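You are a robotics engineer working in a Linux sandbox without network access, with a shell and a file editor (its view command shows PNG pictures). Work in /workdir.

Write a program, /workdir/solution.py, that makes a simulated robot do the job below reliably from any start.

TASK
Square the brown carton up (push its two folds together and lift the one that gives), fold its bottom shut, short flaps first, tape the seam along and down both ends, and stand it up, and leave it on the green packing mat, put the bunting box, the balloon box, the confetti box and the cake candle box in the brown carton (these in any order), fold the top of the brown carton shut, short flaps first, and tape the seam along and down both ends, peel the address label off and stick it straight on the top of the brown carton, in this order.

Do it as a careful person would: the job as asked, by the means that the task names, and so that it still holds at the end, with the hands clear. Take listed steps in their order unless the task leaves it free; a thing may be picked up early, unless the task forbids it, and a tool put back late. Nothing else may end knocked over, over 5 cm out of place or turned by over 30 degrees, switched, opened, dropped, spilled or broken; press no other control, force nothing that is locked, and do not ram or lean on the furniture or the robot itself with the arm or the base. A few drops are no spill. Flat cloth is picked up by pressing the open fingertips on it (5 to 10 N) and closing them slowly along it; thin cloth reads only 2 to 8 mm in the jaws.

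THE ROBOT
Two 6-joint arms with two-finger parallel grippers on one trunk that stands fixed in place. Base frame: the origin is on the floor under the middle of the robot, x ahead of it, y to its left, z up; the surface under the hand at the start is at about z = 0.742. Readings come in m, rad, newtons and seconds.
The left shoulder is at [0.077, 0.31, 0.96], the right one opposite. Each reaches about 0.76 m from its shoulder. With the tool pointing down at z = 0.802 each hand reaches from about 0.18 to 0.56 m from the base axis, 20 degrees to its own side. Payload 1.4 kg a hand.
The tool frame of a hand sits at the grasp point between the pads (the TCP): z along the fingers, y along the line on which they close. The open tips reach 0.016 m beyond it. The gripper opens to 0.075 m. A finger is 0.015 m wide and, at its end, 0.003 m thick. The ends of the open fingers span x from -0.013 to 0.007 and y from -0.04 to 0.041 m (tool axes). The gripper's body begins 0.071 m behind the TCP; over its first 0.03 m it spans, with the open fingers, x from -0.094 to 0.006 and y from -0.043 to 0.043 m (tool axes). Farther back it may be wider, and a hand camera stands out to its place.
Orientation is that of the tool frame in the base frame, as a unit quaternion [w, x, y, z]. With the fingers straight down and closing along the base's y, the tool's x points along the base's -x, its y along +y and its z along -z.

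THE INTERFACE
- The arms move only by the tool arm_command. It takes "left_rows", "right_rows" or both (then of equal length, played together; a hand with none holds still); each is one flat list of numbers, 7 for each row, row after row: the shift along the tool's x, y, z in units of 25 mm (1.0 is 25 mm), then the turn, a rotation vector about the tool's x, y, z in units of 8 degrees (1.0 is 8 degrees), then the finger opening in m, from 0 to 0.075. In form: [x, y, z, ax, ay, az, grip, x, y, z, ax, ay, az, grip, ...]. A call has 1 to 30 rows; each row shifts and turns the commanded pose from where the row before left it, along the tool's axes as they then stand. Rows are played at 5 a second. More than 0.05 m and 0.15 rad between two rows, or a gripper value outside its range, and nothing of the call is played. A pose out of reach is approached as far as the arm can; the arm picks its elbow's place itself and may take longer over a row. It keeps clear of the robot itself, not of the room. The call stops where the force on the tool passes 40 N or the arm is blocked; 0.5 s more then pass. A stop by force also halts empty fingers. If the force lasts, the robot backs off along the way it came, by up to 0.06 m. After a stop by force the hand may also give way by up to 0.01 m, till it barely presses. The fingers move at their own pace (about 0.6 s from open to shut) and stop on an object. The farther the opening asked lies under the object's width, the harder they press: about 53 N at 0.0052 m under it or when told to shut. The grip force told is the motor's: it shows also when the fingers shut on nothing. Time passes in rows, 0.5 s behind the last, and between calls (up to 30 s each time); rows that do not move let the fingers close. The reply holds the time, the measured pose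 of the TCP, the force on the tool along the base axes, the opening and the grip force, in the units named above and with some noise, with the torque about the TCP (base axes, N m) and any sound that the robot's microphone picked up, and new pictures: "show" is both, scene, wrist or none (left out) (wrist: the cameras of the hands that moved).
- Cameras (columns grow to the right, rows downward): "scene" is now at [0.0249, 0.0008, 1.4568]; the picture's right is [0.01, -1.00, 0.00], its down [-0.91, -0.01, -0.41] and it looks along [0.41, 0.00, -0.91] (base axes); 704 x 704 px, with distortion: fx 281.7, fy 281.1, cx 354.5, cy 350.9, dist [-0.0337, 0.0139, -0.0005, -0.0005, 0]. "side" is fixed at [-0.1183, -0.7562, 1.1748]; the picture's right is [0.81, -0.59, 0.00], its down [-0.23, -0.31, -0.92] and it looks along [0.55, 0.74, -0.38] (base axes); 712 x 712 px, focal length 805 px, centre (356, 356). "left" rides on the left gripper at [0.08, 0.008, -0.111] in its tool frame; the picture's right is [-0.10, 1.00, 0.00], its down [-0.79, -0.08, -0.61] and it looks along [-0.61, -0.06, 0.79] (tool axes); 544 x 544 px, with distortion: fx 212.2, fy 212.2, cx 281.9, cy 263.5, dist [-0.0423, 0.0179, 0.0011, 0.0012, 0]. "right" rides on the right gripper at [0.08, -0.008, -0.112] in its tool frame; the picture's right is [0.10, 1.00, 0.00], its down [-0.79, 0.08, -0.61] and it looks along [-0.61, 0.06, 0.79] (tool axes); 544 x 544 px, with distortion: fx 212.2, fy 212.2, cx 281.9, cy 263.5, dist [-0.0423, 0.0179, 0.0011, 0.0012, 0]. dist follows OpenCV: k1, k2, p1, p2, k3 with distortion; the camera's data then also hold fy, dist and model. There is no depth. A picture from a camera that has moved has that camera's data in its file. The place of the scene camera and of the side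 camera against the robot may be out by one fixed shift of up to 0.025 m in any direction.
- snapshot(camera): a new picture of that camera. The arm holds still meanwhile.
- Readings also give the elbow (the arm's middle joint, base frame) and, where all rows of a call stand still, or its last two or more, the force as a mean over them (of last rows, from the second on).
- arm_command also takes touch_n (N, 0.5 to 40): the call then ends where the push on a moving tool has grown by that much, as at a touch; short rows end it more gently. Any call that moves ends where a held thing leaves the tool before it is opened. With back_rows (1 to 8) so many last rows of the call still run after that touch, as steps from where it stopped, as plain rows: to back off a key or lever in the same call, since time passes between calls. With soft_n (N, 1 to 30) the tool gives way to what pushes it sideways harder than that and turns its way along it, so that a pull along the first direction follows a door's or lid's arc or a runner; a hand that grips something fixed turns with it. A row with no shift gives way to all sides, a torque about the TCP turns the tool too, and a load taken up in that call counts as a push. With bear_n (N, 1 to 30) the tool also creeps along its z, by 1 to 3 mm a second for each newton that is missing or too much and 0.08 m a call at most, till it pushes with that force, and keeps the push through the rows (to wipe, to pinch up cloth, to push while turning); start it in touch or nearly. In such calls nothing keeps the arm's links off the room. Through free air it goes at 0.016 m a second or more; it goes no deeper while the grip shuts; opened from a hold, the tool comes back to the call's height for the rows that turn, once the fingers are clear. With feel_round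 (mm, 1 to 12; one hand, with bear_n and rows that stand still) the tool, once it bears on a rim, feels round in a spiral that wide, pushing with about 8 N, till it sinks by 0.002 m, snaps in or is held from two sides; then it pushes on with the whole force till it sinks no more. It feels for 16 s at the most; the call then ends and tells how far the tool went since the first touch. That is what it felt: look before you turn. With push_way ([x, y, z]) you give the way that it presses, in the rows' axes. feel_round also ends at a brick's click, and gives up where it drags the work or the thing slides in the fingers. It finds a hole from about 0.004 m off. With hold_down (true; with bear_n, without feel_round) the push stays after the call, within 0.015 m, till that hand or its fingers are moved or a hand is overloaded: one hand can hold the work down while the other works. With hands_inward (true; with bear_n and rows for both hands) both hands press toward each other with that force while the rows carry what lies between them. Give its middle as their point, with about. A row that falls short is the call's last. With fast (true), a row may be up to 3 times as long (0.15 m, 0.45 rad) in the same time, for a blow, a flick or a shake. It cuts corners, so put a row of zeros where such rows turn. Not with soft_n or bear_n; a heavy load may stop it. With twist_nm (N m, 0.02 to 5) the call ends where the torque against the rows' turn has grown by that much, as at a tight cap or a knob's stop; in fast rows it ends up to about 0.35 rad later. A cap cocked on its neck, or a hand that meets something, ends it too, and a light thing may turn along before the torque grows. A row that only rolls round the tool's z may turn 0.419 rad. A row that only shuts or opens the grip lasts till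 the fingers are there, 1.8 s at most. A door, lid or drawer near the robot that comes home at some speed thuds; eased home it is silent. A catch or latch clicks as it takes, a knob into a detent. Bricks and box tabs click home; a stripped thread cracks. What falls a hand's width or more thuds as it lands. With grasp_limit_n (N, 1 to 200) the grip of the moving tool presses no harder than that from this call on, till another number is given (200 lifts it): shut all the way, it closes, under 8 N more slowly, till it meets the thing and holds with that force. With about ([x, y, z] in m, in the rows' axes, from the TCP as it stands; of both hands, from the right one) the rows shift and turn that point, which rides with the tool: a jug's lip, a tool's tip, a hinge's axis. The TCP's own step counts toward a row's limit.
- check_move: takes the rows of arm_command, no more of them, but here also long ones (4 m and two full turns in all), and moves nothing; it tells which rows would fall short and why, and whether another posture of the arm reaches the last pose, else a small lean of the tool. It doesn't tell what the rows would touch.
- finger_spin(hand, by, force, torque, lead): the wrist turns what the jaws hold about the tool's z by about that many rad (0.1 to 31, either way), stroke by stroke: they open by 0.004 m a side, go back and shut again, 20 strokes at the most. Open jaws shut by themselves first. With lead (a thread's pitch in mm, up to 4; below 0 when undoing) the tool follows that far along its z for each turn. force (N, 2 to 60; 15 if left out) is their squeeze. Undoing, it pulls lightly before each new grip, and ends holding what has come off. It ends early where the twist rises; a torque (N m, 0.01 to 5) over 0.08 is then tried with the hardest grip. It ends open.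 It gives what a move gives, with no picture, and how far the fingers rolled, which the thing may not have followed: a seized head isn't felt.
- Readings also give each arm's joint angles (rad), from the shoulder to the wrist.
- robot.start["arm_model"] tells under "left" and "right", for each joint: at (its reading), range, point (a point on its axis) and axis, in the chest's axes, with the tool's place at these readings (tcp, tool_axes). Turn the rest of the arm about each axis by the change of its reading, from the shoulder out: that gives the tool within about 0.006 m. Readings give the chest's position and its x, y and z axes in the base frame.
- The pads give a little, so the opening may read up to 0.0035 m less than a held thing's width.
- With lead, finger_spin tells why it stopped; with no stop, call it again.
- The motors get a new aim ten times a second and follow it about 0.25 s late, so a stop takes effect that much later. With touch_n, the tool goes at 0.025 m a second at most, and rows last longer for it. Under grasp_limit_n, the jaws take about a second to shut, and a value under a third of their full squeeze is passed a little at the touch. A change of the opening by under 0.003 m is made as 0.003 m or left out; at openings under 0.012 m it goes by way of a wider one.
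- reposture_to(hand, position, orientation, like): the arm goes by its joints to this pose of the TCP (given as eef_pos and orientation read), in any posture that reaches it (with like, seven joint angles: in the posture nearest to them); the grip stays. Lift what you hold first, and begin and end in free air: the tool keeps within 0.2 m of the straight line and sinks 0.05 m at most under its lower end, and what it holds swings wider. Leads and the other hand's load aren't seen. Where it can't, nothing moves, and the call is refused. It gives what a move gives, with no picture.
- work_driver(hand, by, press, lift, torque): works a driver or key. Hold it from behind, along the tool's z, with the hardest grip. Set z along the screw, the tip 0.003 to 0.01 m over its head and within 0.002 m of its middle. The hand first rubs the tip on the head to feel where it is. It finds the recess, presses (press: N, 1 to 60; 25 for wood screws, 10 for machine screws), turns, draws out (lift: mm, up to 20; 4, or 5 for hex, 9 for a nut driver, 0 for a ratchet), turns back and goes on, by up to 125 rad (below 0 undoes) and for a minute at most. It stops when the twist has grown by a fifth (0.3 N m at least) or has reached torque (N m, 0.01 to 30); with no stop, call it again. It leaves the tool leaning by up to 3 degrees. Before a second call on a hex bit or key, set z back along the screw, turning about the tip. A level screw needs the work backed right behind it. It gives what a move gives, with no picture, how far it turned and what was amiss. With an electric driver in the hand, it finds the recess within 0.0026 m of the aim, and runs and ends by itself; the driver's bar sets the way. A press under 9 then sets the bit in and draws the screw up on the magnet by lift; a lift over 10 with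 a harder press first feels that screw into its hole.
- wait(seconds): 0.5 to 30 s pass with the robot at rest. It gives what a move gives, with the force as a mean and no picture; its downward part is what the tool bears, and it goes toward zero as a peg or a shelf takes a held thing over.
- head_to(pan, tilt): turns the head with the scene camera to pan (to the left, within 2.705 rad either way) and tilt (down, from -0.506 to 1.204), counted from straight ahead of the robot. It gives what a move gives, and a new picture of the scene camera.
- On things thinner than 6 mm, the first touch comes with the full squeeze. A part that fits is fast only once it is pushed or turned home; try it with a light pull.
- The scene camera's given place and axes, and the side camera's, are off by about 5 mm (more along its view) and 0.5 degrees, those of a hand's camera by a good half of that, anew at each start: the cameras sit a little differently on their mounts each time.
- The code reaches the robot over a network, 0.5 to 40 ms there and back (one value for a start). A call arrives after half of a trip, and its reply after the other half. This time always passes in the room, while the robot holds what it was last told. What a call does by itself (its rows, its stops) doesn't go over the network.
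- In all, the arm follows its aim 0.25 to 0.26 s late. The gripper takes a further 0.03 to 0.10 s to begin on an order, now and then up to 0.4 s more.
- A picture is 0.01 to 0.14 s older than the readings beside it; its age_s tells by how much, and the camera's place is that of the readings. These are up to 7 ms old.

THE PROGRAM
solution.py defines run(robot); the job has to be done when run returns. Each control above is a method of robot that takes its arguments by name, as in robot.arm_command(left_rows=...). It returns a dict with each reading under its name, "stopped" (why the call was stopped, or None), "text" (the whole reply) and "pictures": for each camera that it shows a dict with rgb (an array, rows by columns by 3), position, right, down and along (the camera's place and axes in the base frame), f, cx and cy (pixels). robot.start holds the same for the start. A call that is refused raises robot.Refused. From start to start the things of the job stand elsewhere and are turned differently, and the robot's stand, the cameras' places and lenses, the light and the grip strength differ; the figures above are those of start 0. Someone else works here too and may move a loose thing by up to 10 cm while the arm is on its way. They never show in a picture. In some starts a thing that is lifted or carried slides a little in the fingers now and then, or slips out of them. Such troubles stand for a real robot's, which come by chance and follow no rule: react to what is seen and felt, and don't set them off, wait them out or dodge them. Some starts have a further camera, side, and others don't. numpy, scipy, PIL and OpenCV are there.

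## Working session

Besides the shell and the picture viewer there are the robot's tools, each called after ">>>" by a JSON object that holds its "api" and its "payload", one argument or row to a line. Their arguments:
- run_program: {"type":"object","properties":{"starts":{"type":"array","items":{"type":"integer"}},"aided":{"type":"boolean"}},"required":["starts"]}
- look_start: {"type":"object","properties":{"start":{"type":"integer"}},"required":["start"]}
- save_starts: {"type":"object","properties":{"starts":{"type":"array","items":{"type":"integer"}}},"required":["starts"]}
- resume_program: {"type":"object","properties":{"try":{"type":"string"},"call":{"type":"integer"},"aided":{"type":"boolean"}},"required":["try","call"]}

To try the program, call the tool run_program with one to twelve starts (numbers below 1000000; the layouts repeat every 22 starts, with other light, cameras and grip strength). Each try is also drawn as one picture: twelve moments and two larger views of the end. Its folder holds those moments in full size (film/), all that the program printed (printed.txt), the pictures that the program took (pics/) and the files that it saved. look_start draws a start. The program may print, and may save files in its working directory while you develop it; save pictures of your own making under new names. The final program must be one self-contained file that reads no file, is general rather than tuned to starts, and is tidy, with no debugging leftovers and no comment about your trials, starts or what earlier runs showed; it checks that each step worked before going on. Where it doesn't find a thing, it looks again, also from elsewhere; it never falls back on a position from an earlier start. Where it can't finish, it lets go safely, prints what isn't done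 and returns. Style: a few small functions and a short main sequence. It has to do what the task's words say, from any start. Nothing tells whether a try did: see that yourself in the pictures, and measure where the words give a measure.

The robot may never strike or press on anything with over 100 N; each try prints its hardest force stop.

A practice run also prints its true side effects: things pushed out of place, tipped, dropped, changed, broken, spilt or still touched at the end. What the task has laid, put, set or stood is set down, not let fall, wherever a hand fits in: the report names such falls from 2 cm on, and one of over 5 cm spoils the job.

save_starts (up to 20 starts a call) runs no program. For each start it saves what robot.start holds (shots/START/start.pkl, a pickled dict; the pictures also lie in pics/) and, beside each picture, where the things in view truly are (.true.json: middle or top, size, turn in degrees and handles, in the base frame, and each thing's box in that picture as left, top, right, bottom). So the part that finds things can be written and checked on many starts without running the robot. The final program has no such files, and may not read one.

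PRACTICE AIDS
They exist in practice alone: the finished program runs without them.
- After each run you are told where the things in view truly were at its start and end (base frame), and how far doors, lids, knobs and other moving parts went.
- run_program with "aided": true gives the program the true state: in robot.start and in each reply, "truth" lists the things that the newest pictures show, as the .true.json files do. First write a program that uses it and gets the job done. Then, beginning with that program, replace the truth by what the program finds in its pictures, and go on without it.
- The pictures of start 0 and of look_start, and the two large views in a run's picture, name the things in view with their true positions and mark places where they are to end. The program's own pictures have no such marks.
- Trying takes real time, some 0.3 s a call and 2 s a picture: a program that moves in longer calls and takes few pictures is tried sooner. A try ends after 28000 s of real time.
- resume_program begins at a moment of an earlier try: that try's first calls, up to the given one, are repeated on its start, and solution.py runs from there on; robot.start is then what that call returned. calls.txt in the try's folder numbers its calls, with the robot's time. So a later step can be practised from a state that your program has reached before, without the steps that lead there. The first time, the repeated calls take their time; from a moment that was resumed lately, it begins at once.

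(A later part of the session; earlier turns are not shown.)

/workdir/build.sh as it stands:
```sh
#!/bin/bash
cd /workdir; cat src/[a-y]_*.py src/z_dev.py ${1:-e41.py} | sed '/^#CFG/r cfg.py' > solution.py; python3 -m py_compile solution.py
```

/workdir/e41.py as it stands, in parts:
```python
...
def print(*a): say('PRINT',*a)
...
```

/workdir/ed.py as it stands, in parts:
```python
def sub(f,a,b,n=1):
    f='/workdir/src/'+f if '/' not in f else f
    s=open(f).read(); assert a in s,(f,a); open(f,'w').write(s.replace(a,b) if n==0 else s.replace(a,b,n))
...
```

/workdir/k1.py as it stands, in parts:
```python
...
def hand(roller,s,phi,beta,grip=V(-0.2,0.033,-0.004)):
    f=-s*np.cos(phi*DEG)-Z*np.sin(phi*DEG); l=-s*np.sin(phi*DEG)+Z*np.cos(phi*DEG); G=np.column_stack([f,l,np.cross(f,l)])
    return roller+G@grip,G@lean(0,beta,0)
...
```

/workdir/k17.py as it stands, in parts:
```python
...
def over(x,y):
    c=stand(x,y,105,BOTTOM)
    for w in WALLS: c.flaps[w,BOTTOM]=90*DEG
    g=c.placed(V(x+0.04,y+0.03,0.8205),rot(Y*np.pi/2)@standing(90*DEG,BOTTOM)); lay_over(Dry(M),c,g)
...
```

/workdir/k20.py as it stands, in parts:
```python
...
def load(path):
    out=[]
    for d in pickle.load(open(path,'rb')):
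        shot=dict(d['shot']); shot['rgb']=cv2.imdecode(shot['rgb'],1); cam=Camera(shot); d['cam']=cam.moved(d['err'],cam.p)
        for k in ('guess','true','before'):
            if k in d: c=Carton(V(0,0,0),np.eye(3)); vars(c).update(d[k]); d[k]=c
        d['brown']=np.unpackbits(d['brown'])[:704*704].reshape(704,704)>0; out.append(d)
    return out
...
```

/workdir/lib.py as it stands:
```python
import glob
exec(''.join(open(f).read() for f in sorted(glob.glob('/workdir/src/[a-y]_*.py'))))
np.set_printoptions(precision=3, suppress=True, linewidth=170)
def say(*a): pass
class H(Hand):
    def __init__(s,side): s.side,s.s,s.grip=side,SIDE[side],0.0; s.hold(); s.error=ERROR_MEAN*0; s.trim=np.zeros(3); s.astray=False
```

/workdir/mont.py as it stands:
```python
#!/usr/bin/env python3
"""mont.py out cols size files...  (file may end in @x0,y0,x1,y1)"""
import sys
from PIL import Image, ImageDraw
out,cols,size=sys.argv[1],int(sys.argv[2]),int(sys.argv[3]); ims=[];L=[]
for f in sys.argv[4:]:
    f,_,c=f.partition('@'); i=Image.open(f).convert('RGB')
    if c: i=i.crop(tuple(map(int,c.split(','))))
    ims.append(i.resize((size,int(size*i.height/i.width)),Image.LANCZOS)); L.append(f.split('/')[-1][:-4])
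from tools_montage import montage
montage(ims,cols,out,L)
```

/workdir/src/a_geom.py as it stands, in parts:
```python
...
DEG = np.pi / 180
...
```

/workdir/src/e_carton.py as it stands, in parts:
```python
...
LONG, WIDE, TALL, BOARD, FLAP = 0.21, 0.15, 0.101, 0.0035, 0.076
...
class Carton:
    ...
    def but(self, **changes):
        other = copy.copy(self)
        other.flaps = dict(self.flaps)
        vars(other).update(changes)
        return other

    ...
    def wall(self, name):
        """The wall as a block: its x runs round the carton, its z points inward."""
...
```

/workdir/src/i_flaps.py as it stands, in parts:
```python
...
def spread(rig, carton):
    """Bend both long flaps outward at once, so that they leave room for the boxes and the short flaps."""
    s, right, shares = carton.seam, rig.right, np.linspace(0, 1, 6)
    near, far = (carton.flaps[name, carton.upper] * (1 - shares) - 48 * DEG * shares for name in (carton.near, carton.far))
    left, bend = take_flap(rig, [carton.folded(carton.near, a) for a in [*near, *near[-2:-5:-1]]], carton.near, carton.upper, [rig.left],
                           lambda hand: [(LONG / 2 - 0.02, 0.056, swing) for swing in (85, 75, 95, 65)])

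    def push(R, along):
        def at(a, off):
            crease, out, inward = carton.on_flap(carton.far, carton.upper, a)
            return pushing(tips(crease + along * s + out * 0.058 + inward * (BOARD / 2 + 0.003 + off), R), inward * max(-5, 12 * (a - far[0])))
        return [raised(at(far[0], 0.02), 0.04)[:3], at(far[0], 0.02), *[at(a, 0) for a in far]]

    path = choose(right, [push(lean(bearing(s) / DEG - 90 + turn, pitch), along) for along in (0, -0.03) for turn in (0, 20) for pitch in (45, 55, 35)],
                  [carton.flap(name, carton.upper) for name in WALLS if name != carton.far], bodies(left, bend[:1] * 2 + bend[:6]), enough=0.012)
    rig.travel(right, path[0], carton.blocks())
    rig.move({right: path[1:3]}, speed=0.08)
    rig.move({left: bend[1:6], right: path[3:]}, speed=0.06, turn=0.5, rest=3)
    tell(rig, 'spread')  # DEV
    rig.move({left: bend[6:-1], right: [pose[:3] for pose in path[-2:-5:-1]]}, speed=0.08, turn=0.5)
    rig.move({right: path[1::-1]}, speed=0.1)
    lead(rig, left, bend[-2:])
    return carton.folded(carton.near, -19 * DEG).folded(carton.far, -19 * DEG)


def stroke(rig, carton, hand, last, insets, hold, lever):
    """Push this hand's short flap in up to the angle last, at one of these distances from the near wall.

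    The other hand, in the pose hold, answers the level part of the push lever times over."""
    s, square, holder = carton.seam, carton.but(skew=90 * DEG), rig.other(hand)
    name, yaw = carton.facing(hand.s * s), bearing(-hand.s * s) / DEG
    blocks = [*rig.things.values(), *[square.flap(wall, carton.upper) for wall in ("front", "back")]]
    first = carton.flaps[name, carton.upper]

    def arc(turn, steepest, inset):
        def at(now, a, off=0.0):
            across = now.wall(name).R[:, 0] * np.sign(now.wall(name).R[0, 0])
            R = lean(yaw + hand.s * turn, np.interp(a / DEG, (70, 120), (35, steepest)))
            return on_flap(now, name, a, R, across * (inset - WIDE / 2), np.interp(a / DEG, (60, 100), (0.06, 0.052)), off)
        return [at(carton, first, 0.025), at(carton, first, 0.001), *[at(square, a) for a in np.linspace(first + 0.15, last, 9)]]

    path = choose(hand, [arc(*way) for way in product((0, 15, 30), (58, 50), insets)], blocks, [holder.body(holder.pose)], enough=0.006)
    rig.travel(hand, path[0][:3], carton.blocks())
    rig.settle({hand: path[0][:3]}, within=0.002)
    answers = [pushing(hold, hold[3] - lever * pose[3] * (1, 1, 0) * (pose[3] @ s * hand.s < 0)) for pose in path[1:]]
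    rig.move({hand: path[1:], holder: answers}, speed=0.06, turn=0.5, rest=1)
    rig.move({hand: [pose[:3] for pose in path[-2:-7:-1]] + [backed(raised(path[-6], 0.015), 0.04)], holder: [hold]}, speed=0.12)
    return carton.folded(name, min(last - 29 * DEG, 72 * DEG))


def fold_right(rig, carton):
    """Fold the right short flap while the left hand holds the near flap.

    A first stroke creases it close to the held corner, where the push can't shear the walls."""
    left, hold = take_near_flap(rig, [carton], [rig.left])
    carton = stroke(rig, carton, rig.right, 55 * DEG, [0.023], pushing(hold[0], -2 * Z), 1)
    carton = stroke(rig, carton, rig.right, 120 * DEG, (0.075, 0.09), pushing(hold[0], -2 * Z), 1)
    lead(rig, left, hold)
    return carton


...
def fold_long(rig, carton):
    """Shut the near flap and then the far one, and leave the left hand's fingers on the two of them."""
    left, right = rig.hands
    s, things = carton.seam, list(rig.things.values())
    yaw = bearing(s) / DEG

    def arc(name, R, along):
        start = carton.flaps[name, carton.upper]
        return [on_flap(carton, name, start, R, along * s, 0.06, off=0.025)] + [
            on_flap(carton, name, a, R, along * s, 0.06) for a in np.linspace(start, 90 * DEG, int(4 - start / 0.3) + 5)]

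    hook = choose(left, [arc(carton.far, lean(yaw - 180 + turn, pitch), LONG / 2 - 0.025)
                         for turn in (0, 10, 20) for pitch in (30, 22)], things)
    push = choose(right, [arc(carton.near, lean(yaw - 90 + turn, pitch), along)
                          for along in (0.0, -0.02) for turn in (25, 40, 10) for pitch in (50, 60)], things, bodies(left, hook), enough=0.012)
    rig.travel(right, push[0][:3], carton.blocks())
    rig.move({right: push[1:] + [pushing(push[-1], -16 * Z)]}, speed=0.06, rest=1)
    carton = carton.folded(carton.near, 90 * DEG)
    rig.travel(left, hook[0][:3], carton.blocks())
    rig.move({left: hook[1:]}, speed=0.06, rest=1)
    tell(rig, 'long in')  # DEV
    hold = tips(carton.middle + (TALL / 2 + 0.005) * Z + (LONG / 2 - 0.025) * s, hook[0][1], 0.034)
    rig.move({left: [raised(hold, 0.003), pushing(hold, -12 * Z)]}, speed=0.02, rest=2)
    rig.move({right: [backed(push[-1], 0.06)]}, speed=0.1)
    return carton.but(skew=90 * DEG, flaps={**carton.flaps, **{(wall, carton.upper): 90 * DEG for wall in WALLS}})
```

```bash
cd /workdir; sed -n '176,197p' runs/085_start2/trace.txt | cut -c1-170; grep -n 'fold_walls' -A3 runs/085_start2/log.txt | cut -c1-250; sed -n '28,34p' runs/085_start0/trace.txt | cut -c1-170;  sed -n '82,88p' runs/085_start4/trace.txt | cut -c1-170; for s in 0 1 2 3 4 5 6 7; do python3 - <<E
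import pickle,numpy as np
S=pickle.load(open('runs/085_start$s/sees.pkl','rb'))
print($s,' '.join('%s:%.0f[%s]'%(x['stage'][:7],np.degrees(x['true']['skew']),','.join('%.0f'%np.degrees(x['true']['flaps'][w,-1]) for w in ('front','right','back','left'))) for x in S if x['stage'] in ('fold_walls','upend','fold_right','fold_left','tuck') )[:330])
E
done
```

```text
176 348s take_near_flap/take_flap/travel rows18 | L tip [379  -1 998] f [0 0 1] o 0.0297 
177 0s take_flap/confirm/head_view snapshot scene 
178 350s fold_right/take_near_flap/take_flap rows3 | L tip [389 -34 963] f [0 0 2] o 0.0297 
179 352s take_near_flap/take_flap/grip rows2 | L tip [388 -35 962] f [-1  0  0] o 0.0029 
180 357s fold_right/stroke/travel rows21 | R tip [ 451 -206  974] f [-2  0  0] o 0.0000 
181 358s fold_right/stroke/settle rows2 | R tip [ 451 -206  974] f [-2  1  0] o 0.0000 
182 359s fold_right/stroke/settle rows2 | R tip [ 451 -203  975] f [0 0 0] o 0.0000 
183 362s close/fold_right/stroke rows13 | L tip [387 -34 960] f [-1  3  1] o 0.0029 | R tip [ 441 -123  955] f [ 3 -6  6] o 0.0000 
184 364s close/fold_right/stroke rows8 | L tip [387 -32 959] f [-1  2  4] o 0.0029 | R tip [ 446 -178 1010] f [-3  1 -2] o 0.0000 
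185 365s fold_right/stroke/travel rows3 | R tip [ 519 -173  984] f [-2  0  0] o 0.0000 
186 366s fold_right/stroke/settle rows2 | R tip [ 519 -173  984] f [-2  0  0] o 0.0000 
187 367s fold_right/stroke/settle rows2 | R tip [ 517 -172  981] f [2 0 0] o 0.0000 
188 368s fold_right/stroke/settle rows2 | R tip [ 518 -172  982] f [ 0  0 -1] o 0.0000 
189 372s close/fold_right/stroke rows17 | L tip [394 -32 960] f [ 3 -1 -1] o 0.0029 | R tip [506 -94 914] f [-5 -2 25] o 0.0000 
190 375s close/fold_right/stroke rows9 | L tip [389 -33 960] f [0 1 2] o 0.0029 | R tip [ 493 -133  978] f [0 0 0] o 0.0000 
191 376s close/fold_right/lead rows2 | L tip [388 -33 961] f [2 1 1] o 0.0029 
192 377s fold_right/lead/grip rows2 | L tip [390 -34 963] f [0 0 0] o 0.0299 
193 378s close/fold_right/lead rows3 | L tip [380  -5 993] f [ 0  1 -1] o 0.0299 
194 383s park/travel rows20 | L tip [202 498 971] f [1 1 1] o 0.0299 
195 387s park/travel rows16 | R tip [ 201 -501  973] f [0 0 0] o 0.0000 
196 0s see/head_view snapshot scene 
197 0s seen_log/true_carton/tell snapshot side 
35:> fold_walls
36-[107] folded L [0.376 0.005 0.754] [-3. -0. 18.] R [ 0.476 -0.049  0.897] [-1. -2. -1.] C [0.484, 0.077, 0.744] y-88.0 t1 bB=-30 fB=1 rwall=87
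37-[113] C [0.484, 0.077, 0.744] y-88.0 t0
38-     guess d [ 2 -8 -2] yaw -2.8 skew -1.2 flaps [1] | fit d [ 3 -1  0] yaw -0.0 skew 0.0 flaps [0] misfit 0.008
--
45:> fold_walls
46-[132] folded L [0.366 0.03  0.753] [ 2. -2. 13.] R [ 0.469 -0.023  0.852] [ -6. -13.  14.] C [0.494, -0.003, 0.744] y-87.0 t0 bB=-30 fT=1 rwall=135
47-[138] C [0.494, -0.003, 0.744] y-87.0 t0
48-     guess d [-17  -3   1] yaw -2.3 skew 6.5 flaps [-4] | fit d [ 2 -3  0] yaw 0.0 skew 0.0 flaps [0] misfit 0.008
28 45s take_box/reach_for/travel rows10 | R tip [ 297 -304  812] f [1 0 0] o 0.0750 
29 46s take_box/reach_for/settle rows2 | R tip [ 296 -304  797] f [ 0 -1  0] o 0.0750 
30 0s take_box/reach_for/look snapshot right 
31 48s make_room/set_aside/take_box rows4 | R tip [ 297 -304  752] f [0 1 1] o 0.0750 
32 50s set_aside/take_box/grip rows2 | R tip [ 295 -303  752] f [0 0 0] o 0.0490 
33 52s make_room/set_aside/take_box rows4 | R tip [ 296 -304  811] f [0 0 0] o 0.0385 
34 53s withdraw rows3 | R tip [ 296 -304  811] f [0 0 0] o 0.0535 
82 128s take_box/reach_for/travel rows15 | R tip [ 473 -212  813] f [-3  0  0] o 0.0745 
83 129s take_box/reach_for/settle rows2 | R tip [ 474 -211  799] f [0 0 1] o 0.0745 
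84 0s take_box/reach_for/look snapshot right 
85 130s make_room/set_aside/take_box rows4 | R tip [ 475 -212  754] f [-1  0  0] o 0.0745 
86 133s set_aside/take_box/grip rows2 | R tip [ 475 -211  754] f [0 0 0] o 0.0492 
87 136s make_room/set_aside/take_box rows4 | R tip [ 474 -211  812] f [ 0  0 -1] o 0.0182 
88 137s withdraw rows3 | R tip [ 475 -211  812] f [-1  0  0] o 0.0336 
0 fold_wa:31[0,0,-32,0] fold_wa:78[0,-0,-32,0] upend:76[1,2,-39,0] fold_ri:84[1,66,-33,-1] fold_le:87[1,73,-37,68] tuck:87[41,85,-40,91] upend:90[90,90,90,90]
1 fold_wa:32[0,0,-30,0] fold_wa:78[0,-0,-32,0] upend:77[2,1,-31,0] fold_ri:89[4,66,-33,2] fold_le:87[0,76,-34,66] tuck:88[40,84,-31,91] upend:90[90,90,90,90]
2 fold_wa:32[0,0,-28,0] fold_wa:79[0,0,-28,0] upend:73[2,0,-25,-1] fold_ri:83[1,46,-31,-1] fold_ri:83[4,47,-32,-1] fold_ri:80[5,45,-32,1] fold_ri:81[5,47,-37,0] fold_ri:81[4,47,-35,-0] fold_ri:82[4,47,-34,-1] fold_ri:82[4,45,-33,-0] fold_ri:82[4,45,-33,-0] fold_ri:82[4,46,-29,-0] fold_ri:82[4,46,-31,-0]
3 fold_wa:17[0,0,-32,0] fold_wa:33[0,0,-30,0] fold_wa:76[0,0,-33,0] upend:77[1,0,-32,-0] fold_ri:87[3,62,-36,1] fold_le:87[0,74,-36,68] tuck:88[38,83,-32,91] upend:90[90,90,90,90]
4 fold_wa:18[0,0,-30,0] fold_wa:35[0,0,-31,0] fold_wa:77[0,0,-33,0] upend:77[-3,-0,-30,0] fold_ri:76[-3,-0,-35,0]
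5 fold_wa:29[0,0,-33,0] fold_wa:79[0,0,-30,0] upend:74[0,1,-34,-0] fold_ri:84[1,68,-37,1] fold_le:86[0,76,-35,66] tuck:88[39,83,-34,88] upend:90[90,90,90,90]
6 fold_wa:32[0,0,-30,0] fold_wa:80[0,-0,-30,0] upend:76[1,1,-29,-0] fold_ri:86[2,67,-32,0] fold_le:87[2,74,-35,68] tuck:88[40,86,-31,88] upend:90[90,90,90,90]
7 fold_wa:31[0,0,-30,0] fold_wa:79[0,0,-30,0] upend:76[1,0,-30,-0] fold_ri:85[2,65,-31,3] fold_le:87[0,74,-35,68] tuck:88[40,85,-34,89] upend:88[90,90,90,90] upend:88[90,90,90,90] upend:88[90,90,90,90] upend:88[90,90,90,90]
```

```bash
cd /workdir; for s in 7 6 1; do sed -n '/^> lay_over/,$p' runs/085_start$s/log.txt | head -$((s==7?16:7)) | cut -c1-220; grep lay_over runs/085_start$s/trace.txt | cut -c1-170 | tail -7; done; ls runs/085_start7/pics | tail -22 | tr '\n' ' '
```

```text
> lay_over
   confirm 0.006
[284] squeezed L [0.397 0.047 0.91 ] [-3. 13. -1.] R [ 0.451 -0.183  0.906] [  3. -13.   1.] C [0.399, -0.077, 0.87] y-75.0 t90 bB=90 fB=90 lB=90 lwall=88 rB=90 rwall=88
PRINT the carton isn't between the hands: looking again
!! trouble the carton isn't between the hands ['stand_up', 'g', 'lay_over', 'along']
[293] C [0.34, 0.029, 0.868] y-134.0 t90 rwall=88
     guess d [130 -39  61] yaw 23.0 skew 1.9 flaps [23] | fit d [ 81 -32  13] yaw -31.1 skew 1.9 flaps [0] misfit 0.028
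== cp 18 call 293
> upend
   choose left -1.115 [-0.2   -0.942 -0.269] [-0.919  0.085  0.385] reach@12 -1.115
   choose right -1.205 [ 0.792  0.606 -0.082] [ 0.508 -0.727 -0.462] J4@0 -1.205, J5@10 0.020
PRINT neither hand has room: looking again
!! trouble neither hand has room ['stand_up', 'g', 'upend', 'take_flap', 'choose_hand']
[295] C [0.34, 0.029, 0.868] y-134.0 t90 rwall=88
     guess d [ 81 -32  13] yaw -31.1 skew 1.9 flaps [0] | fit d [ 81 -32  13] yaw -31.1 skew 1.9 flaps [0] misfit 0.028
== cp 19 call 295
279 557s stand_up/lay_over/settle rows2 | L tip [396  69 894] f [0 0 0] o 0.0000 | R tip [ 466 -204  893] f [0 0 0] o 0.0000 
280 0s lay_over/confirm/head_view snapshot scene 
281 558s stand_up/lay_over rows3 | L tip [403  41 894] f [-1 -1  0] o 0.0000 | R tip [ 458 -175  895] f [ 1 -1 -1] o 0.0000 
282 560s stand_up/lay_over/along rows5 | L tip [405  35 903] f [-3 13 -1] o 0.0000 | R tip [ 453 -168  900] f [  3 -13   1] o 0.0000 
283 0s stand_up/lay_over/tell snapshot side 
284 0s stand_up/lay_over/tell snapshot scene 
285 563s stand_up/lay_over/along rows11 | L tip [418  68 969] f [-1  0  0] o 0.0000 | R tip [ 416 -119  967] f [1 0 0] o 0.0000 
> lay_over
   confirm 0.004
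[308] squeezed L [0.392 0.044 0.909] [-4. 12.  1.] R [ 0.446 -0.188  0.902] [  1. -10.  -1.] C [0.396, -0.079, 0.87] y-76.0 t90 bB=90 fB=90 fT=1 lB=90 lwall=88 rB=90 rwall=88
[311] hanging L [0.417 0.094 0.961] [-1. 10. -1.] R [ 0.413 -0.146  0.962] [  1. -11.  -0.] C [0.376, -0.027, 0.95] y-89.0 t130 bB=90 fB=90 lB=90 lwall=88 rB=90 rwall=88
[314] down L [0.53  0.092 0.876] [-2. 10. -1.] R [ 0.529 -0.145  0.878] [ -1. -11.   1.] C [0.502, -0.029, 0.905] y-89.0 t176 bB=90 fB=90 fT=1 lB=90 lwall=88 rB=90 rwall=88
[319] C [0.513, -0.028, 0.897] y-91.0 t180
     guess d [-3 -2  0] yaw 0.5 skew 0.0 flaps [0] | fit d [0 0 0] yaw 0.0 skew 0.0 flaps [0] misfit 0.002
309 596s stand_up/lay_over/along rows11 | L tip [422  80 954] f [-1 10 -1] o 0.0000 | R tip [ 418 -132  955] f [  1 -11   0] o 0.0000 
310 0s stand_up/lay_over/tell snapshot side 
311 0s stand_up/lay_over/tell snapshot scene 
312 601s stand_up/lay_over/along rows19 | L tip [536  79 869] f [-2 10 -1] o 0.0000 | R tip [ 534 -131  871] f [ -1 -11   1] o 0.0000 
313 0s stand_up/lay_over/tell snapshot side 
314 0s stand_up/lay_over/tell snapshot scene 
315 602s stand_up/lay_over rows6 | L tip [540 115 865] f [ 0  0 -1] o 0.0000 | R tip [ 540 -169  867] f [-1  0  0] o 0.0000 
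> lay_over
   confirm 0.008
[273] squeezed L [0.391 0.043 0.908] [-4. 12.  1.] R [ 0.462 -0.185  0.903] [  4. -13.  -1.] C [0.412, -0.081, 0.869] y-71.0 t90 bB=90 fB=90 fT=2 lB=90 lwall=87 rB=90 rwall=87
[276] hanging L [0.423 0.095 0.963] [-1. 11. -1.] R [ 0.421 -0.144  0.961] [  1. -11.  -1.] C [0.393, -0.027, 0.957] y-88.0 t131 bB=90 fB=90 fT=2 lB=90 lwall=87 rB=90 rwall=87
[279] down L [0.536 0.093 0.879] [-2. 10. -1.] R [ 0.539 -0.143  0.877] [ -1. -12.  -0.] C [0.52, -0.027, 0.91] y-87.0 t174 bB=90 bT=2 fB=90 fT=2 lwall=87 rB=90 rwall=87
[284] C [0.537, -0.026, 0.897] y-90.0 t180
     guess d [-11  -1   0] yaw -0.8 skew 0.0 flaps [1] | fit d [-2  0  0] yaw 0.0 skew 0.0 flaps [0] misfit 0.004
274 551s stand_up/lay_over/along rows12 | L tip [429  81 956] f [-1 11 -1] o 0.0000 | R tip [ 426 -131  955] f [  1 -11  -1] o 0.0000 
275 0s stand_up/lay_over/tell snapshot side 
276 0s stand_up/lay_over/tell snapshot scene 
277 556s stand_up/lay_over/along rows19 | L tip [542  80 872] f [-2 10 -1] o 0.0000 | R tip [ 544 -129  871] f [ -1 -12   0] o 0.0000 
278 0s stand_up/lay_over/tell snapshot side 
279 0s stand_up/lay_over/tell snapshot scene 
280 558s stand_up/lay_over rows7 | L tip [546 114 867] f [0 0 0] o 0.0000 | R tip [ 547 -166  866] f [-1  1  0] o 0.0000 
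315_scene.json 315_scene.png 323_scene.json 323_scene.png 324_side.json 324_side.png 325_scene.json 325_scene.png 326_side.json 326_side.png 327_scene.json 327_scene.png 328_side.json 328_side.png 329_scene.json 329_scene.png 330_side.json 330_side.png 331_scene.json 331_scene.png 332_side.json 332_side.png 
```

```bash
cd /workdir; ls runs/085_start7/pics | awk -F_ '$1>=308 && $1<=324' | tr '\n' ' '; cat k22.py; cat k18.py; ./mont.py /tmp/m.png 2 600 runs/085_start7/pics/323_scene.png@150,150,550,550 runs/085_start7/pics/324_side.png
```

```text
311_scene.json 311_scene.png 314_side.json 314_side.png 315_scene.json 315_scene.png 323_scene.json 323_scene.png 324_side.json 324_side.png from k20 import *
import lib,time
class R: pass
def resee(d):
    rig=R(); rig.also_brown=d['brown']; rig.things={k:(Gun(*b[:2]) if k=='gun' else Block(*b)) for k,b in d['things'].items()}
    v=View(d['cam'],d['balls']); lib.head_view=lambda r:v; lib.follow_things=lambda *a:0; lib.seen_log=lambda *a:0
    t=time.time()
    try: a=lib.see(rig,d['guess'],d['before'])
    except Failed: a=rig.carton
    return a,v,misfit(v,carton_votes(rig,v),a),time.time()-t
if __name__=='__main__':
  lib.say=print
  for s,ns in ((7,(248,288,300)),(18,(123,309,321,441))):
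    for d in load(f'runs/072_start{s}/sees.pkl'):
        if d['n'] in ns:
            a,v,m,t=resee(d); print(s,d['n'],d['stage'],a.middle,a.R[2].round(1),bearing(a.seam)/DEG,'misfit %.3f %.1fs'%(m,t),a.shut(a.upper) and shows_tape(v,a))
        elif d['stage']=='tuck': print('untaped',shows_tape(View(d['cam']),d['true']))
from scan import *
import pickle,sys,traceback,time
from multiprocessing import Pool
LAY=pickle.load(open('LAY.pkl','rb')); lib.head_view=lambda r:0; lib.shows_tape=lambda *a:True; lib.shows_label=lambda v,l:(l.p[2]>0.83)==lib.LAB[0]; lib.LAB=[0]; _pe=lib.peel; lib.peel=lambda *a:(_pe(*a),lib.LAB.__setitem__(0,1)); lib.see=lambda rig,c,*a,**k:c; lib.confirm=lambda *a:0; lib.check_grip=lambda *a:0; lib.reach_for=lambda rig,h,n,p,b:rig.travel(h,raised(p,0.06),b)
Dry.routes='-r' in sys.argv
_sd=lib.set_down
def sd(rig,h,p,b): rig.last=p; _sd(rig,h,p,b)
lib.set_down=sd
def one(i):
    lib.LAB[0]=0; d=LAY[i]; rig=Dry(d['mat']); rig.things={k:Block(*b) if k!='gun' else lib.Gun(*b[:2]) for k,b in d['things'].items()}; rig.gun_home=rig.things['gun']; rig.stowed={}; rig.troubled=rig.labelled=False; c=Carton(*d['carton']); out=[]; t0=time.time()
    for what,(st,n) in lib.STAGES.items():
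        NOTES.clear(); k=0
        try:
            while (e:=st(rig,c)) is not None:
                c=e; k+=1; assert k<n,what
                for h in rig.hands: park(rig,h,c)
                for nm in BOXES:
                    if nm not in rig.things and nm not in rig.stowed: p,R=rig.last[:2]; rig.things[nm]=Block(V(*p[:2],0.74+BOXES[nm][2]/2),rot(bearing(cross(R[:,1],Z))*Z),BOXES[nm]/2)
        except Failed as e: out.append('FAIL %s: %s %s %s'%(what,e,[f.name for f in traceback.extract_tb(sys.exc_info()[2])][2:],NOTES[-1:])); break
        bad=[(round(v*1000),t.split(' ')[0]) for v,t in NOTES if v<0.002 and 'label' not in what and not('closing' in what and t.startswith('r:blk') and v>-0.007) and v>-0.5]
        out.append('%d'%k+(' %s'%bad if bad else ''))
    return '%d %s %.0fs '%(i,d['mat'][:2],time.time()-t0)+'; '.join(out)
with Pool(2) as p:
    for r in p.imap(one,[int(a) for a in sys.argv[1:] if a[0]!='-'] or range(22)): print(r,flush=True)
```

View /tmp/m.png

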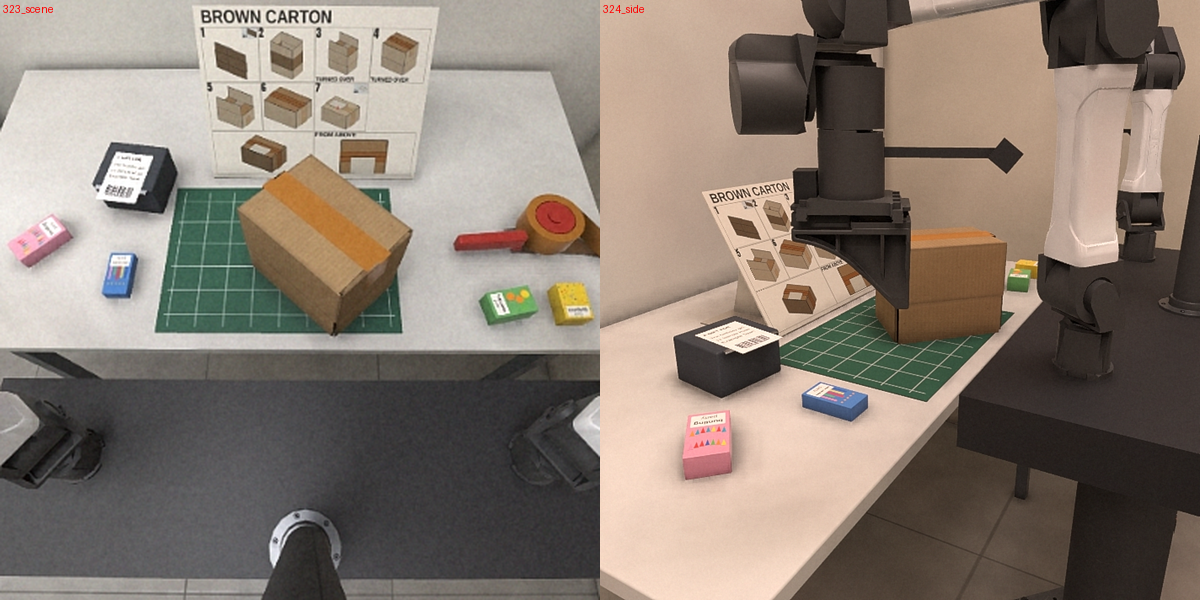

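```bash
cd /workdir; for s in 0 1 2 3 4 5 6 7; do echo "$s: $(grep '^> set_aside' runs/085_start$s/log.txt | awk '{printf "%s ",$3}') $(grep -A1 'take_box/grip' runs/085_start$s/trace.txt | grep -v '^--' | awk '{printf "%s ", $NF}')"; done; sed -n '82,110p' runs/085_start4/trace.txt | grep take_box | cut -c1-120; grep -n 'finger_force\|^87 \|^86 ' runs/085_start4/calls.txt | head -5 | cut -c1-400
```

```text
0: balloon balloon cake  0.0490 0.0385 0.0490 0.0490 0.0437 0.0437 
1: balloon cake  0.0495 0.0495 0.0437 0.0437 
2: balloon balloon bunting  0.0493 0.0329 0.0495 0.0495 0.0508 0.0508 
3: bunting balloon  0.0509 0.0509 0.0494 0.0494 
4: bunting cake confetti balloon balloon balloon  0.0545 0.0545 0.0437 0.0437 0.0495 0.0495 0.0492 0.0182 0.0490 0.0386 0.0492 0.0492 
5: balloon cake  0.0493 0.0493 0.0436 0.0436 
6: confetti balloon cake  0.0490 0.0490 0.0490 0.0490 0.0436 0.0436 
7: cake confetti  0.0438 0.0438 0.0496 0.0496 
82 128s take_box/reach_for/travel rows15 | R tip [ 473 -212  813] f [-3  0  0] o 0.0745 
83 129s take_box/reach_for/settle rows2 | R tip [ 474 -211  799] f [0 0 1] o 0.0745 
84 0s take_box/reach_for/look snapshot right 
85 130s make_room/set_aside/take_box rows4 | R tip [ 475 -212  754] f [-1  0  0] o 0.0745 
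86 133s set_aside/take_box/grip rows2 | R tip [ 475 -211  754] f [0 0 0] o 0.0492 
87 136s make_room/set_aside/take_box rows4 | R tip [ 474 -211  812] f [ 0  0 -1] o 0.0182 
94 150s take_box/reach_for/travel rows15 | R tip [ 476 -212  815] f [-2  0  0] o 0.0750 
95 151s take_box/reach_for/settle rows2 | R tip [ 477 -212  802] f [ 0 -1 -1] o 0.0750 
96 152s take_box/reach_for/settle rows2 | R tip [ 474 -212  797] f [0 0 1] o 0.0750 
97 0s take_box/reach_for/look snapshot right 
98 154s make_room/set_aside/take_box rows4 | R tip [ 474 -212  750] f [-1  0  0] o 0.0750 
99 156s set_aside/take_box/grip rows2 | R tip [ 474 -211  748] f [0 0 0] o 0.0490 
100 158s make_room/set_aside/take_box rows4 | R tip [ 473 -211  807] f [-1  0  0] o 0.0386 
107 172s take_box/reach_for/travel rows12 | R tip [ 473 -213  813] f [-2  0  0] o 0.0747 
108 172s take_box/reach_for/settle rows2 | R tip [ 474 -212  799] f [1 0 1] o 0.0747 
109 173s take_box/reach_for/settle rows2 | R tip [ 474 -214  797] f [0 0 0] o 0.0747 
110 0s take_box/reach_for/look snapshot right 
86:86 133.0 s arm_command
87:87 135.9 s arm_command
```

```bash
cd /workdir; cat ed.py; cat k20.py | head -30; python3 - <<'E'
from ed import *
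sub('src/i_flaps.py','''lambda hand: [(LONG / 2 - 0.02, 0.056, swing) for swing in (85, 75, 95, 65)])''','''lambda hand: [(along, 0.058, swing) for along in (0.05, 0.06) for swing in (45, 35, 55, 25)])''')
sub('src/i_flaps.py','''    first = carton.flaps[name, carton.upper]

    def arc(turn''','''    first = carton.flaps[name, carton.upper]
    lagging = (carton.wall(carton.far).p - carton.wall(carton.near).p) @ s * hand.s > 0
    radii = (0.056, 0.056, 0.064, 0.052) if lagging else (0.06, 0.06, 0.054, 0.052)

    def arc(turn''')
sub('src/i_flaps.py','np.interp(a / DEG, (60, 100), (0.06, 0.052))','np.interp(a / DEG, (0, 60, 90, 112), radii)')
sub('src/i_flaps.py','''    The other hand, in the pose hold, answers the level part of the push lever times over."""''','''    The fingertips rub along the flap so that they draw the walls square for it.
    The other hand, in the pose hold, answers the level part of the push lever times over."""''')
sub('src/i_flaps.py','55 * DEG, [0.023],','55 * DEG, (0.023, 0.033, 0.043),')
sub('src/i_flaps.py','''for way in product((0, 15, 30), (58, 50), insets)]''','''for way in product(insets, (0, 15, 30), (58, 50))]''')
sub('src/i_flaps.py','def arc(turn, steepest, inset):','def arc(inset, turn, steepest):')
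sub('src/i_flaps.py','return carton.but(skew=90 * DEG, flaps={**carton.flaps, **{','return carton.but(skew=88 * DEG, flaps={**carton.flaps, **{')
E
./build.sh; python3 k18.py 0 2 4 7
```

```text
def sub(f,a,b,n=1):
    f='/workdir/src/'+f if '/' not in f else f
    s=open(f).read(); assert a in s,(f,a); open(f,'w').write(s.replace(a,b) if n==0 else s.replace(a,b,n))
def between(f,a,b,new):
    "replace from the start of a up to the start of b"
    f='/workdir/src/'+f if '/' not in f else f
    s=open(f).read(); i=s.index(a); j=s.index(b,i) if b else len(s); open(f,'w').write(s[:i]+new+s[j:])
from lib import *
import pickle,sys,glob
def load(path):
    out=[]
    for d in pickle.load(open(path,'rb')):
        shot=dict(d['shot']); shot['rgb']=cv2.imdecode(shot['rgb'],1); cam=Camera(shot); d['cam']=cam.moved(d['err'],cam.p)
        for k in ('guess','true','before'):
            if k in d: c=Carton(V(0,0,0),np.eye(3)); vars(c).update(d[k]); d[k]=c
        d['brown']=np.unpackbits(d['brown'])[:704*704].reshape(704,704)>0; out.append(d)
    return out
def draw(d,cs,S=3,half=110,view=None):
    cam=d['cam']; im=cv2.resize(cam.rgb,None,fx=S,fy=S,interpolation=cv2.INTER_CUBIC)
    if view is not None: im[cv2.resize((~view.bare).astype(np.uint8),None,fx=S,fy=S,interpolation=0)>0]//=2
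    for c,col in zip(cs,((0,255,255),(255,0,255))):
        for b in c.blocks():
            k=b.half.argmin(); P=b.points(CORNERS[CORNERS[:,k]>0]*(np.arange(3)!=k))[[0,1,3,2]]
            cv2.polylines(im,[((cam.pixel(P)*S+(S-1)/2)*16).astype(np.int32)],True,col,1,cv2.LINE_AA,4)
    u,w=(cam.pixel(d['true'].middle)*S).astype(int); return im[w-half*S:w+half*S,u-half*S:u+half*S]
if __name__=='__main__':
    D=load('runs/070_start1/sees.pkl'); ims=[draw(d,[d['true']],3,85,View(d['cam'],d['balls'])) for d in D[4:10]]
    cv2.imwrite('v/m1.png',np.vstack([np.hstack(ims[:3]),np.hstack(ims[3:])])[...,::-1])
0 [ 0.435 -0.05 ] 3s 2; 5; 6; 2; 5; 5; 1; 1
2 [0.485 0.   ] 3s 2; 5; 6; 2; 5; 5; 1; 1
4 [0.585 0.1  ] 4s 4; 5; 6; 2; 5 [(-1, 'blk13/ball32@4')]; 5; 1; 1
7 [0.435 0.05 ] 3s 2; 5; 6; 2; 5; 5; 1; 1
```

```bash
cd /workdir; for s in 0 1 3 5 6 7; do echo $s; sed -n '/^> fold_right/,/^> lay_over/p' runs/085_start$s/log.txt | grep -E '^>|choose' | cut -c1-130 | awk '/^>/{n=$2; next} {print "  ",n,$2,$3,$(NF-3),$(NF-2),$(NF-1),$NF}'; done; sed -n 1,200p src/a_geom.py | grep -n -A22 'def balls'; grep -n -B1 -A12 '^HAND\|^FINGER' src/a_geom.py | head -40
```

```text
0
   fold_right right -0.005 blk7/ball8@10 -0.005, J4@0 0.016
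   slide right -1.076 0.787 0.574] J4@0 -1.076
1
   fold_right right -0.005 -0.557 -0.819] blk7/ball4@6 -0.005
3
   fold_right right -0.005 -0.557 -0.819] blk7/ball4@6 -0.005
5
   fold_right right -0.006 -0.564 -0.819] blk7/ball8@10 -0.006
   slide right -1.173 0.771 0.573] J4@0 -1.173
   slide right -1.087 0.786 0.574] J4@0 -1.087
6
   fold_right right -0.005 -0.562 -0.819] blk7/ball8@10 -0.005
   slide right -1.194 0.78 0.573] J4@0 -1.194
7
   fold_right right -0.005 -0.561 -0.819] blk7/ball8@10 -0.005
   slide right -1.862 0.44 ] J4@0 -1.862
134:def balls(side, pose, opening=0.0):
135-    """Balls (x, y, z, radius) that fill the hand and the arm; the first two are the fingertips."""
136-    p, R = pose
137-    fingers = np.stack([(FINGER + [0, opening / 2, 0, 0]) * [1, s, 1, 1] for s in (1, -1)], 1).reshape(-1, 4)
138-    hand = np.vstack([fingers, PALM])
139-    _, _, P, A = chain(side, joints_for(side, p, R)[0])
140-    arm = [(*(P[4] + A[4] * 0.06), 0.04), (*(P[4] + (P[3] - P[4]) * 0.6), 0.036), (*P[3], 0.045), (*P[2], 0.05)]
141-    bend = P[2] + cross(unit(P[3] - P[2]), A[2]) * 0.06
142-    arm += [(*(bend + (P[3] - bend) * t), 0.036) for t in (0.1, 0.3, 0.5, 0.7, 0.85)]
143-    return np.vstack([np.column_stack([p + hand[:, :3] @ R.T, hand[:, 3]]), arm])
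144-
145-
146-CORNERS = np.array(list(product((-1.0, 1.0), repeat=3)))
147-
148-
149-class Block:
150-    """A box in the room: its middle, its axes and its half sizes."""
151-
152-    def __init__(self, p, R, half):
153-        self.p, self.R, self.half = np.asarray(p, float), R, np.asarray(half, float)
154-
155-    def points(self, shares):
156-        return self.p + (shares * self.half) @ self.R.T
125-
126:FINGER = np.array([(0, 0.002, 0.013, 0.004), (-0.004, 0.003, 0, 0.007), (0, 0.005, -0.02, 0.007), (-0.025, 0.005, -0.02, 0.007),
127-                   (-0.002, 0.008, -0.04, 0.009), (-0.045, 0.008, -0.04, 0.009), (-0.002, 0.015, -0.057, 0.009),
128-                   (-0.045, 0.015, -0.057, 0.009), (-0.087, 0.015, -0.057, 0.009)])
129-PALM = np.array([(x, y, -0.074, 0.013) for x in (-0.005, -0.045, -0.085) for y in (-0.031, 0, 0.031)]
130-                + [(-0.044, 0, z, 0.031) for z in (-0.1, -0.13, -0.165)]
131-                + [(0.015, 0, -0.122, 0.008), (0.045, 0, -0.122, 0.008), (0.087, 0, -0.12, 0.019)])
132-
133-
134-def balls(side, pose, opening=0.0):
135-    """Balls (x, y, z, radius) that fill the hand and the arm; the first two are the fingertips."""
136-    p, R = pose
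137-    fingers = np.stack([(FINGER + [0, opening / 2, 0, 0]) * [1, s, 1, 1] for s in (1, -1)], 1).reshape(-1, 4)
138-    hand = np.vstack([fingers, PALM])
```

```bash
cd /workdir; python3 - <<'E'
from ed import *
sub('src/i_flaps.py','55 * DEG, (0.023, 0.033, 0.043),','55 * DEG, (0.035, 0.043),')
sub('src/i_flaps.py','''for way in product(insets, (0, 15, 30), (58, 50))]''','''for way in product((0, 15, 30), (58, 50), insets)]''')
sub('src/i_flaps.py','def arc(inset, turn, steepest):','def arc(turn, steepest, inset):')
E
cat > cfg.py <<'E'
RESUME=['/workdir/runs/085_start1/cp_19.pkl']
E
./build.sh; python3 k18.py 0 2 4 7
```

```text
0 [ 0.435 -0.05 ] 3s 2; 5; 6; 2; 5; 5; 1; 1
2 [0.485 0.   ] 3s 2; 5; 6; 2; 5; 5; 1; 1
4 [0.585 0.1  ] 4s 4; 5; 6; 2; 5 [(-1, 'blk13/ball32@4')]; 5; 1; 1
7 [0.435 0.05 ] 4s 2; 5; 6; 2; 5; 5; 1; 1
```

>>> {"api": "resume_program", "payload": {
  "try": "085_start1",
  "call": 294,
  "aided": true
}}

```text
start 1: the program ran to its end; ended at 883 s after 146 calls; force stops 0; side effects: none; picture: runs/086_start1/film.png
truly, at the start (base frame, m): brown carton middle [0.467, 0.039, 0.744], turned -58.0 degrees; green packing mat top [0.485, 0.0, 0.742], turned -90.0 degrees; bunting box middle [0.349, 0.441, 0.755], turned -11.0 degrees; brown carton inside top [0.429, 0.015, 0.82], turned -58.0 degrees; balloon box middle [0.385, -0.303, 0.758], turned 75.0 degrees; confetti box middle [0.4, -0.411, 0.757], turned 112.0 degrees; cake candle box middle [0.435, 0.296, 0.751], turned -22.0 degrees; address label middle [0.622, 0.313, 0.816], turned -90.0 degrees; brown carton front bottom flap middle [0.392, -0.008, 0.744], turned to 0.0 degrees (shut 90.0, open 0.0); brown carton back bottom flap middle [0.471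, -0.136, 0.753], turned to 0.0 degrees (shut 90.0, open 0.0); brown carton left bottom flap middle [0.379, 0.019, 0.75], turned to 0.0 degrees (shut 90.0, open 0.0); brown carton left wall middle [0.451, 0.064, 0.75], turned to 2.0 degrees (shut 90.0, open 0.0); brown carton left top flap middle [0.523, 0.109, 0.75], turned to 0.0 degrees (shut 90.0, open 0.0); brown carton back wall middle [0.546, -0.089, 0.753], turned to 178.0 degrees (shut 90.0, open 0.0); brown carton front top flap middle [0.542, 0.086, 0.744], turned to 0.0 degrees (shut 90.0, open 0.0); brown carton back top flap middle [0.622, -0.042, 0.753], turned to 0.0 degrees (shut 90.0, open 0.0)
truly, at the end (base frame, m): brown carton middle [0.528, 0.007, 0.794], turned -89.0 degrees; green packing mat top [0.485, 0.0, 0.742], turned -90.0 degrees; bunting box middle [0.349, 0.441, 0.755], turned -11.0 degrees; brown carton inside top [0.451, 0.007, 0.75], turned -89.0 degrees; balloon box middle [0.371, -0.528, 0.758], turned 89.0 degrees; confetti box middle [0.4, -0.411, 0.757], turned 112.0 degrees; cake candle box middle [0.432, 0.301, 0.751], turned -90.0 degrees; address label middle [0.622, 0.313, 0.816], turned -90.0 degrees; red tape gun middle [0.496, -0.426, 0.769], turned -85.0 degrees
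truly, parts that move: brown carton front bottom flap turns from 90 (shut) to 0 (open) degrees: 0 at the start, -1.5 to 90.3 on the way, 90.2 at the end; brown carton back bottom flap turns from 90 (shut) to 0 (open) degrees: 0 at the start, -68.1 to 90.3 on the way, 90.1 at the end; brown carton left bottom flap turns from 90 (shut) to 0 (open) degrees: 0 at the start, 0 to 127.5 on the way, 89.8 at the end; brown carton left wall turns from 90 (shut) to 0 (open) degrees: 2 at the start, 2 to 135 on the way, 87.4 at the end; brown carton left top flap turns from 90 (shut) to 0 (open) degrees: 0 at the start, -0.1 to 0 on the way, -0.1 at the end; brown carton back wall turns from 90 (shut) to 0 (open) degrees: 178 at the start, 45 to 178 on the way, 92.6 at the end; brown carton front top flap turns from 90 (shut) to 0 (open) degrees: 0 at the start, -27.9 to 3.8 on the way, -10.9 at the end; brown carton back top flap turns from 90 (shut) to 0 (open) degrees: 0 at the start, -54.7 to 2.8 on the way, -27.1 at the end
EXC
```

```bash
cd /workdir; head -40 runs/086_start1/log.txt | cut -c1-230; grep -n spread runs/086_start1/trace.txt | head -18 | cut -c1-170
```

```text
resume /workdir/runs/085_start1/cp_19.pkl
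== cp 19 call 294
> spread
   confirm 0.007
[303] spread L [0.342 0.048 0.889] [ 7. -1. -0.] R [ 0.548 -0.013  0.894] [-9. -2.  2.] C [0.549, 0.019, 0.794] y-85.0 t87 bT=-52 fB=90 fT=-17 lwall=87 rwall=87
[312] C [0.546, 0.009, 0.794] y-87.0 t90
     guess d [ -8 -10   0] yaw -2.7 skew 0.0 flaps [-16, 1, 7, -1] | fit d [ 4 -1  0] yaw -0.0 skew 0.0 flaps [0, 0, 0, 0] misfit 0.009
== cp 20 call 312
> slide
   confirm 0.010
[322] C [0.531, 0.008, 0.794] y-89.0 t90
     guess d [-2 -6  0] yaw -1.8 skew 0.0 flaps [-1, 0, 3, 1] | fit d [ 6 -1  0] yaw -0.0 skew 0.0 flaps [0, 0, 0, 0] misfit 0.009
== cp 21 call 322
> spread
   confirm 0.011
[331] spread L [0.34  0.054 0.891] [ 7. -1.  0.] R [ 0.552 -0.001  0.897] [-7. -1.  4.] C [0.54, 0.018, 0.794] y-87.0 t85 bB=90 bT=-55 fB=90 fT=-28 lwall=87
[340] C [0.536, 0.018, 0.794] y-87.0 t90
     guess d [  1 -10   0] yaw -1.4 skew 0.0 flaps [-11, 0, 12, -1] | fit d [ 5 -2  0] yaw -0.0 skew 0.0 flaps [0, 0, 0, 0] misfit 0.010
== cp 22 call 340
> slide
   confirm 0.011
[350] C [0.528, 0.007, 0.794] y-89.0 t90
     guess d [ 1 -5  0] yaw -1.7 skew 0.0 flaps [0, 0, -51, 1] | fit d [ 4 -1  0] yaw -0.0 skew 0.0 flaps [0, 0, 0, 0] misfit 0.008
== cp 23 call 350
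> spread
   confirm 0.006
PRINT the fingers missed the flap: looking again
!! trouble the fingers missed the flap ['fill', 'g', 'spread', 'take_flap']
[359] C [0.528, 0.007, 0.794] y-89.0 t90
     guess d [ 4 -1  0] yaw 0.1 skew 0.0 flaps [0, 0, 0, 0] | fit d [4 0 0] yaw 0.0 skew 0.0 flaps [0, 0, 0, 0] misfit 0.008
== cp 24 call 359
> slide
   confirm 0.007
PRINT the fingers missed the flap: looking again
!! trouble the fingers missed the flap ['fill', 'g', 'slide', 'take_near_flap', 'take_flap']
[368] C [0.528, 0.007, 0.794] y-89.0 t90
     guess d [ 4 -1  0] yaw 0.1 skew 0.0 flaps [0, 0, 0, 0] | fit d [4 0 0] yaw 0.0 skew 0.0 flaps [0, 0, 0, 0] misfit 0.008
== cp 25 call 368
> slide
   confirm 0.007
1:295 598s spread/take_flap/travel rows19 | L tip [372  67 929] f [-1  1  1] o 0.0299 
3:297 599s fill/spread/take_flap rows3 | L tip [375  32 893] f [0 1 0] o 0.0299 
4:298 602s spread/take_flap/grip rows2 | L tip [374  33 891] f [0 0 0] o 0.0030 
5:299 607s fill/spread/travel rows21 | R tip [507  -6 944] f [-2 -1  0] o 0.0000 
6:300 608s fill/spread rows5 | R tip [526  -5 907] f [-2 -2  0] o 0.0000 
7:301 611s fill/spread rows13 | L tip [352  37 882] f [ 7 -1  0] o 0.0030 | R tip [556 -10 880] f [-9 -2  2] o 0.0000 
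8:302 0s fill/spread/tell snapshot side 
9:303 0s fill/spread/tell snapshot scene 
10:304 613s fill/spread rows6 | L tip [365  34 890] f [ 0  1 -1] o 0.0030 | R tip [541  -5 900] f [3 1 1] o 0.0000 
11:305 614s fill/spread rows4 | R tip [506  -5 943] f [ 0 -1 -1] o 0.0000 
12:306 615s fill/spread/lead rows2 | L tip [365  34 890] f [-1  1  0] o 0.0030 
13:307 616s spread/lead/grip rows2 | L tip [363  32 890] f [0 0 0] o 0.0299 
14:308 618s fill/spread/lead rows3 | L tip [350  63 919] f [ 1 -2 -1] o 0.0299 
29:323 655s spread/take_flap/travel rows20 | L tip [335  76 916] f [0 0 1] o 0.0299 
31:325 656s fill/spread/take_flap rows3 | L tip [353  41 883] f [-2  0  1] o 0.0299 
32:326 658s spread/take_flap/grip rows2 | L tip [352  42 881] f [0 0 1] o 0.0030 
33:327 663s fill/spread/travel rows22 | R tip [506   5 945] f [-1 -2 -1] o 0.0000 
34:328 665s fill/spread rows5 | R tip [528   5 907] f [-2 -1  0] o 0.0000 
```

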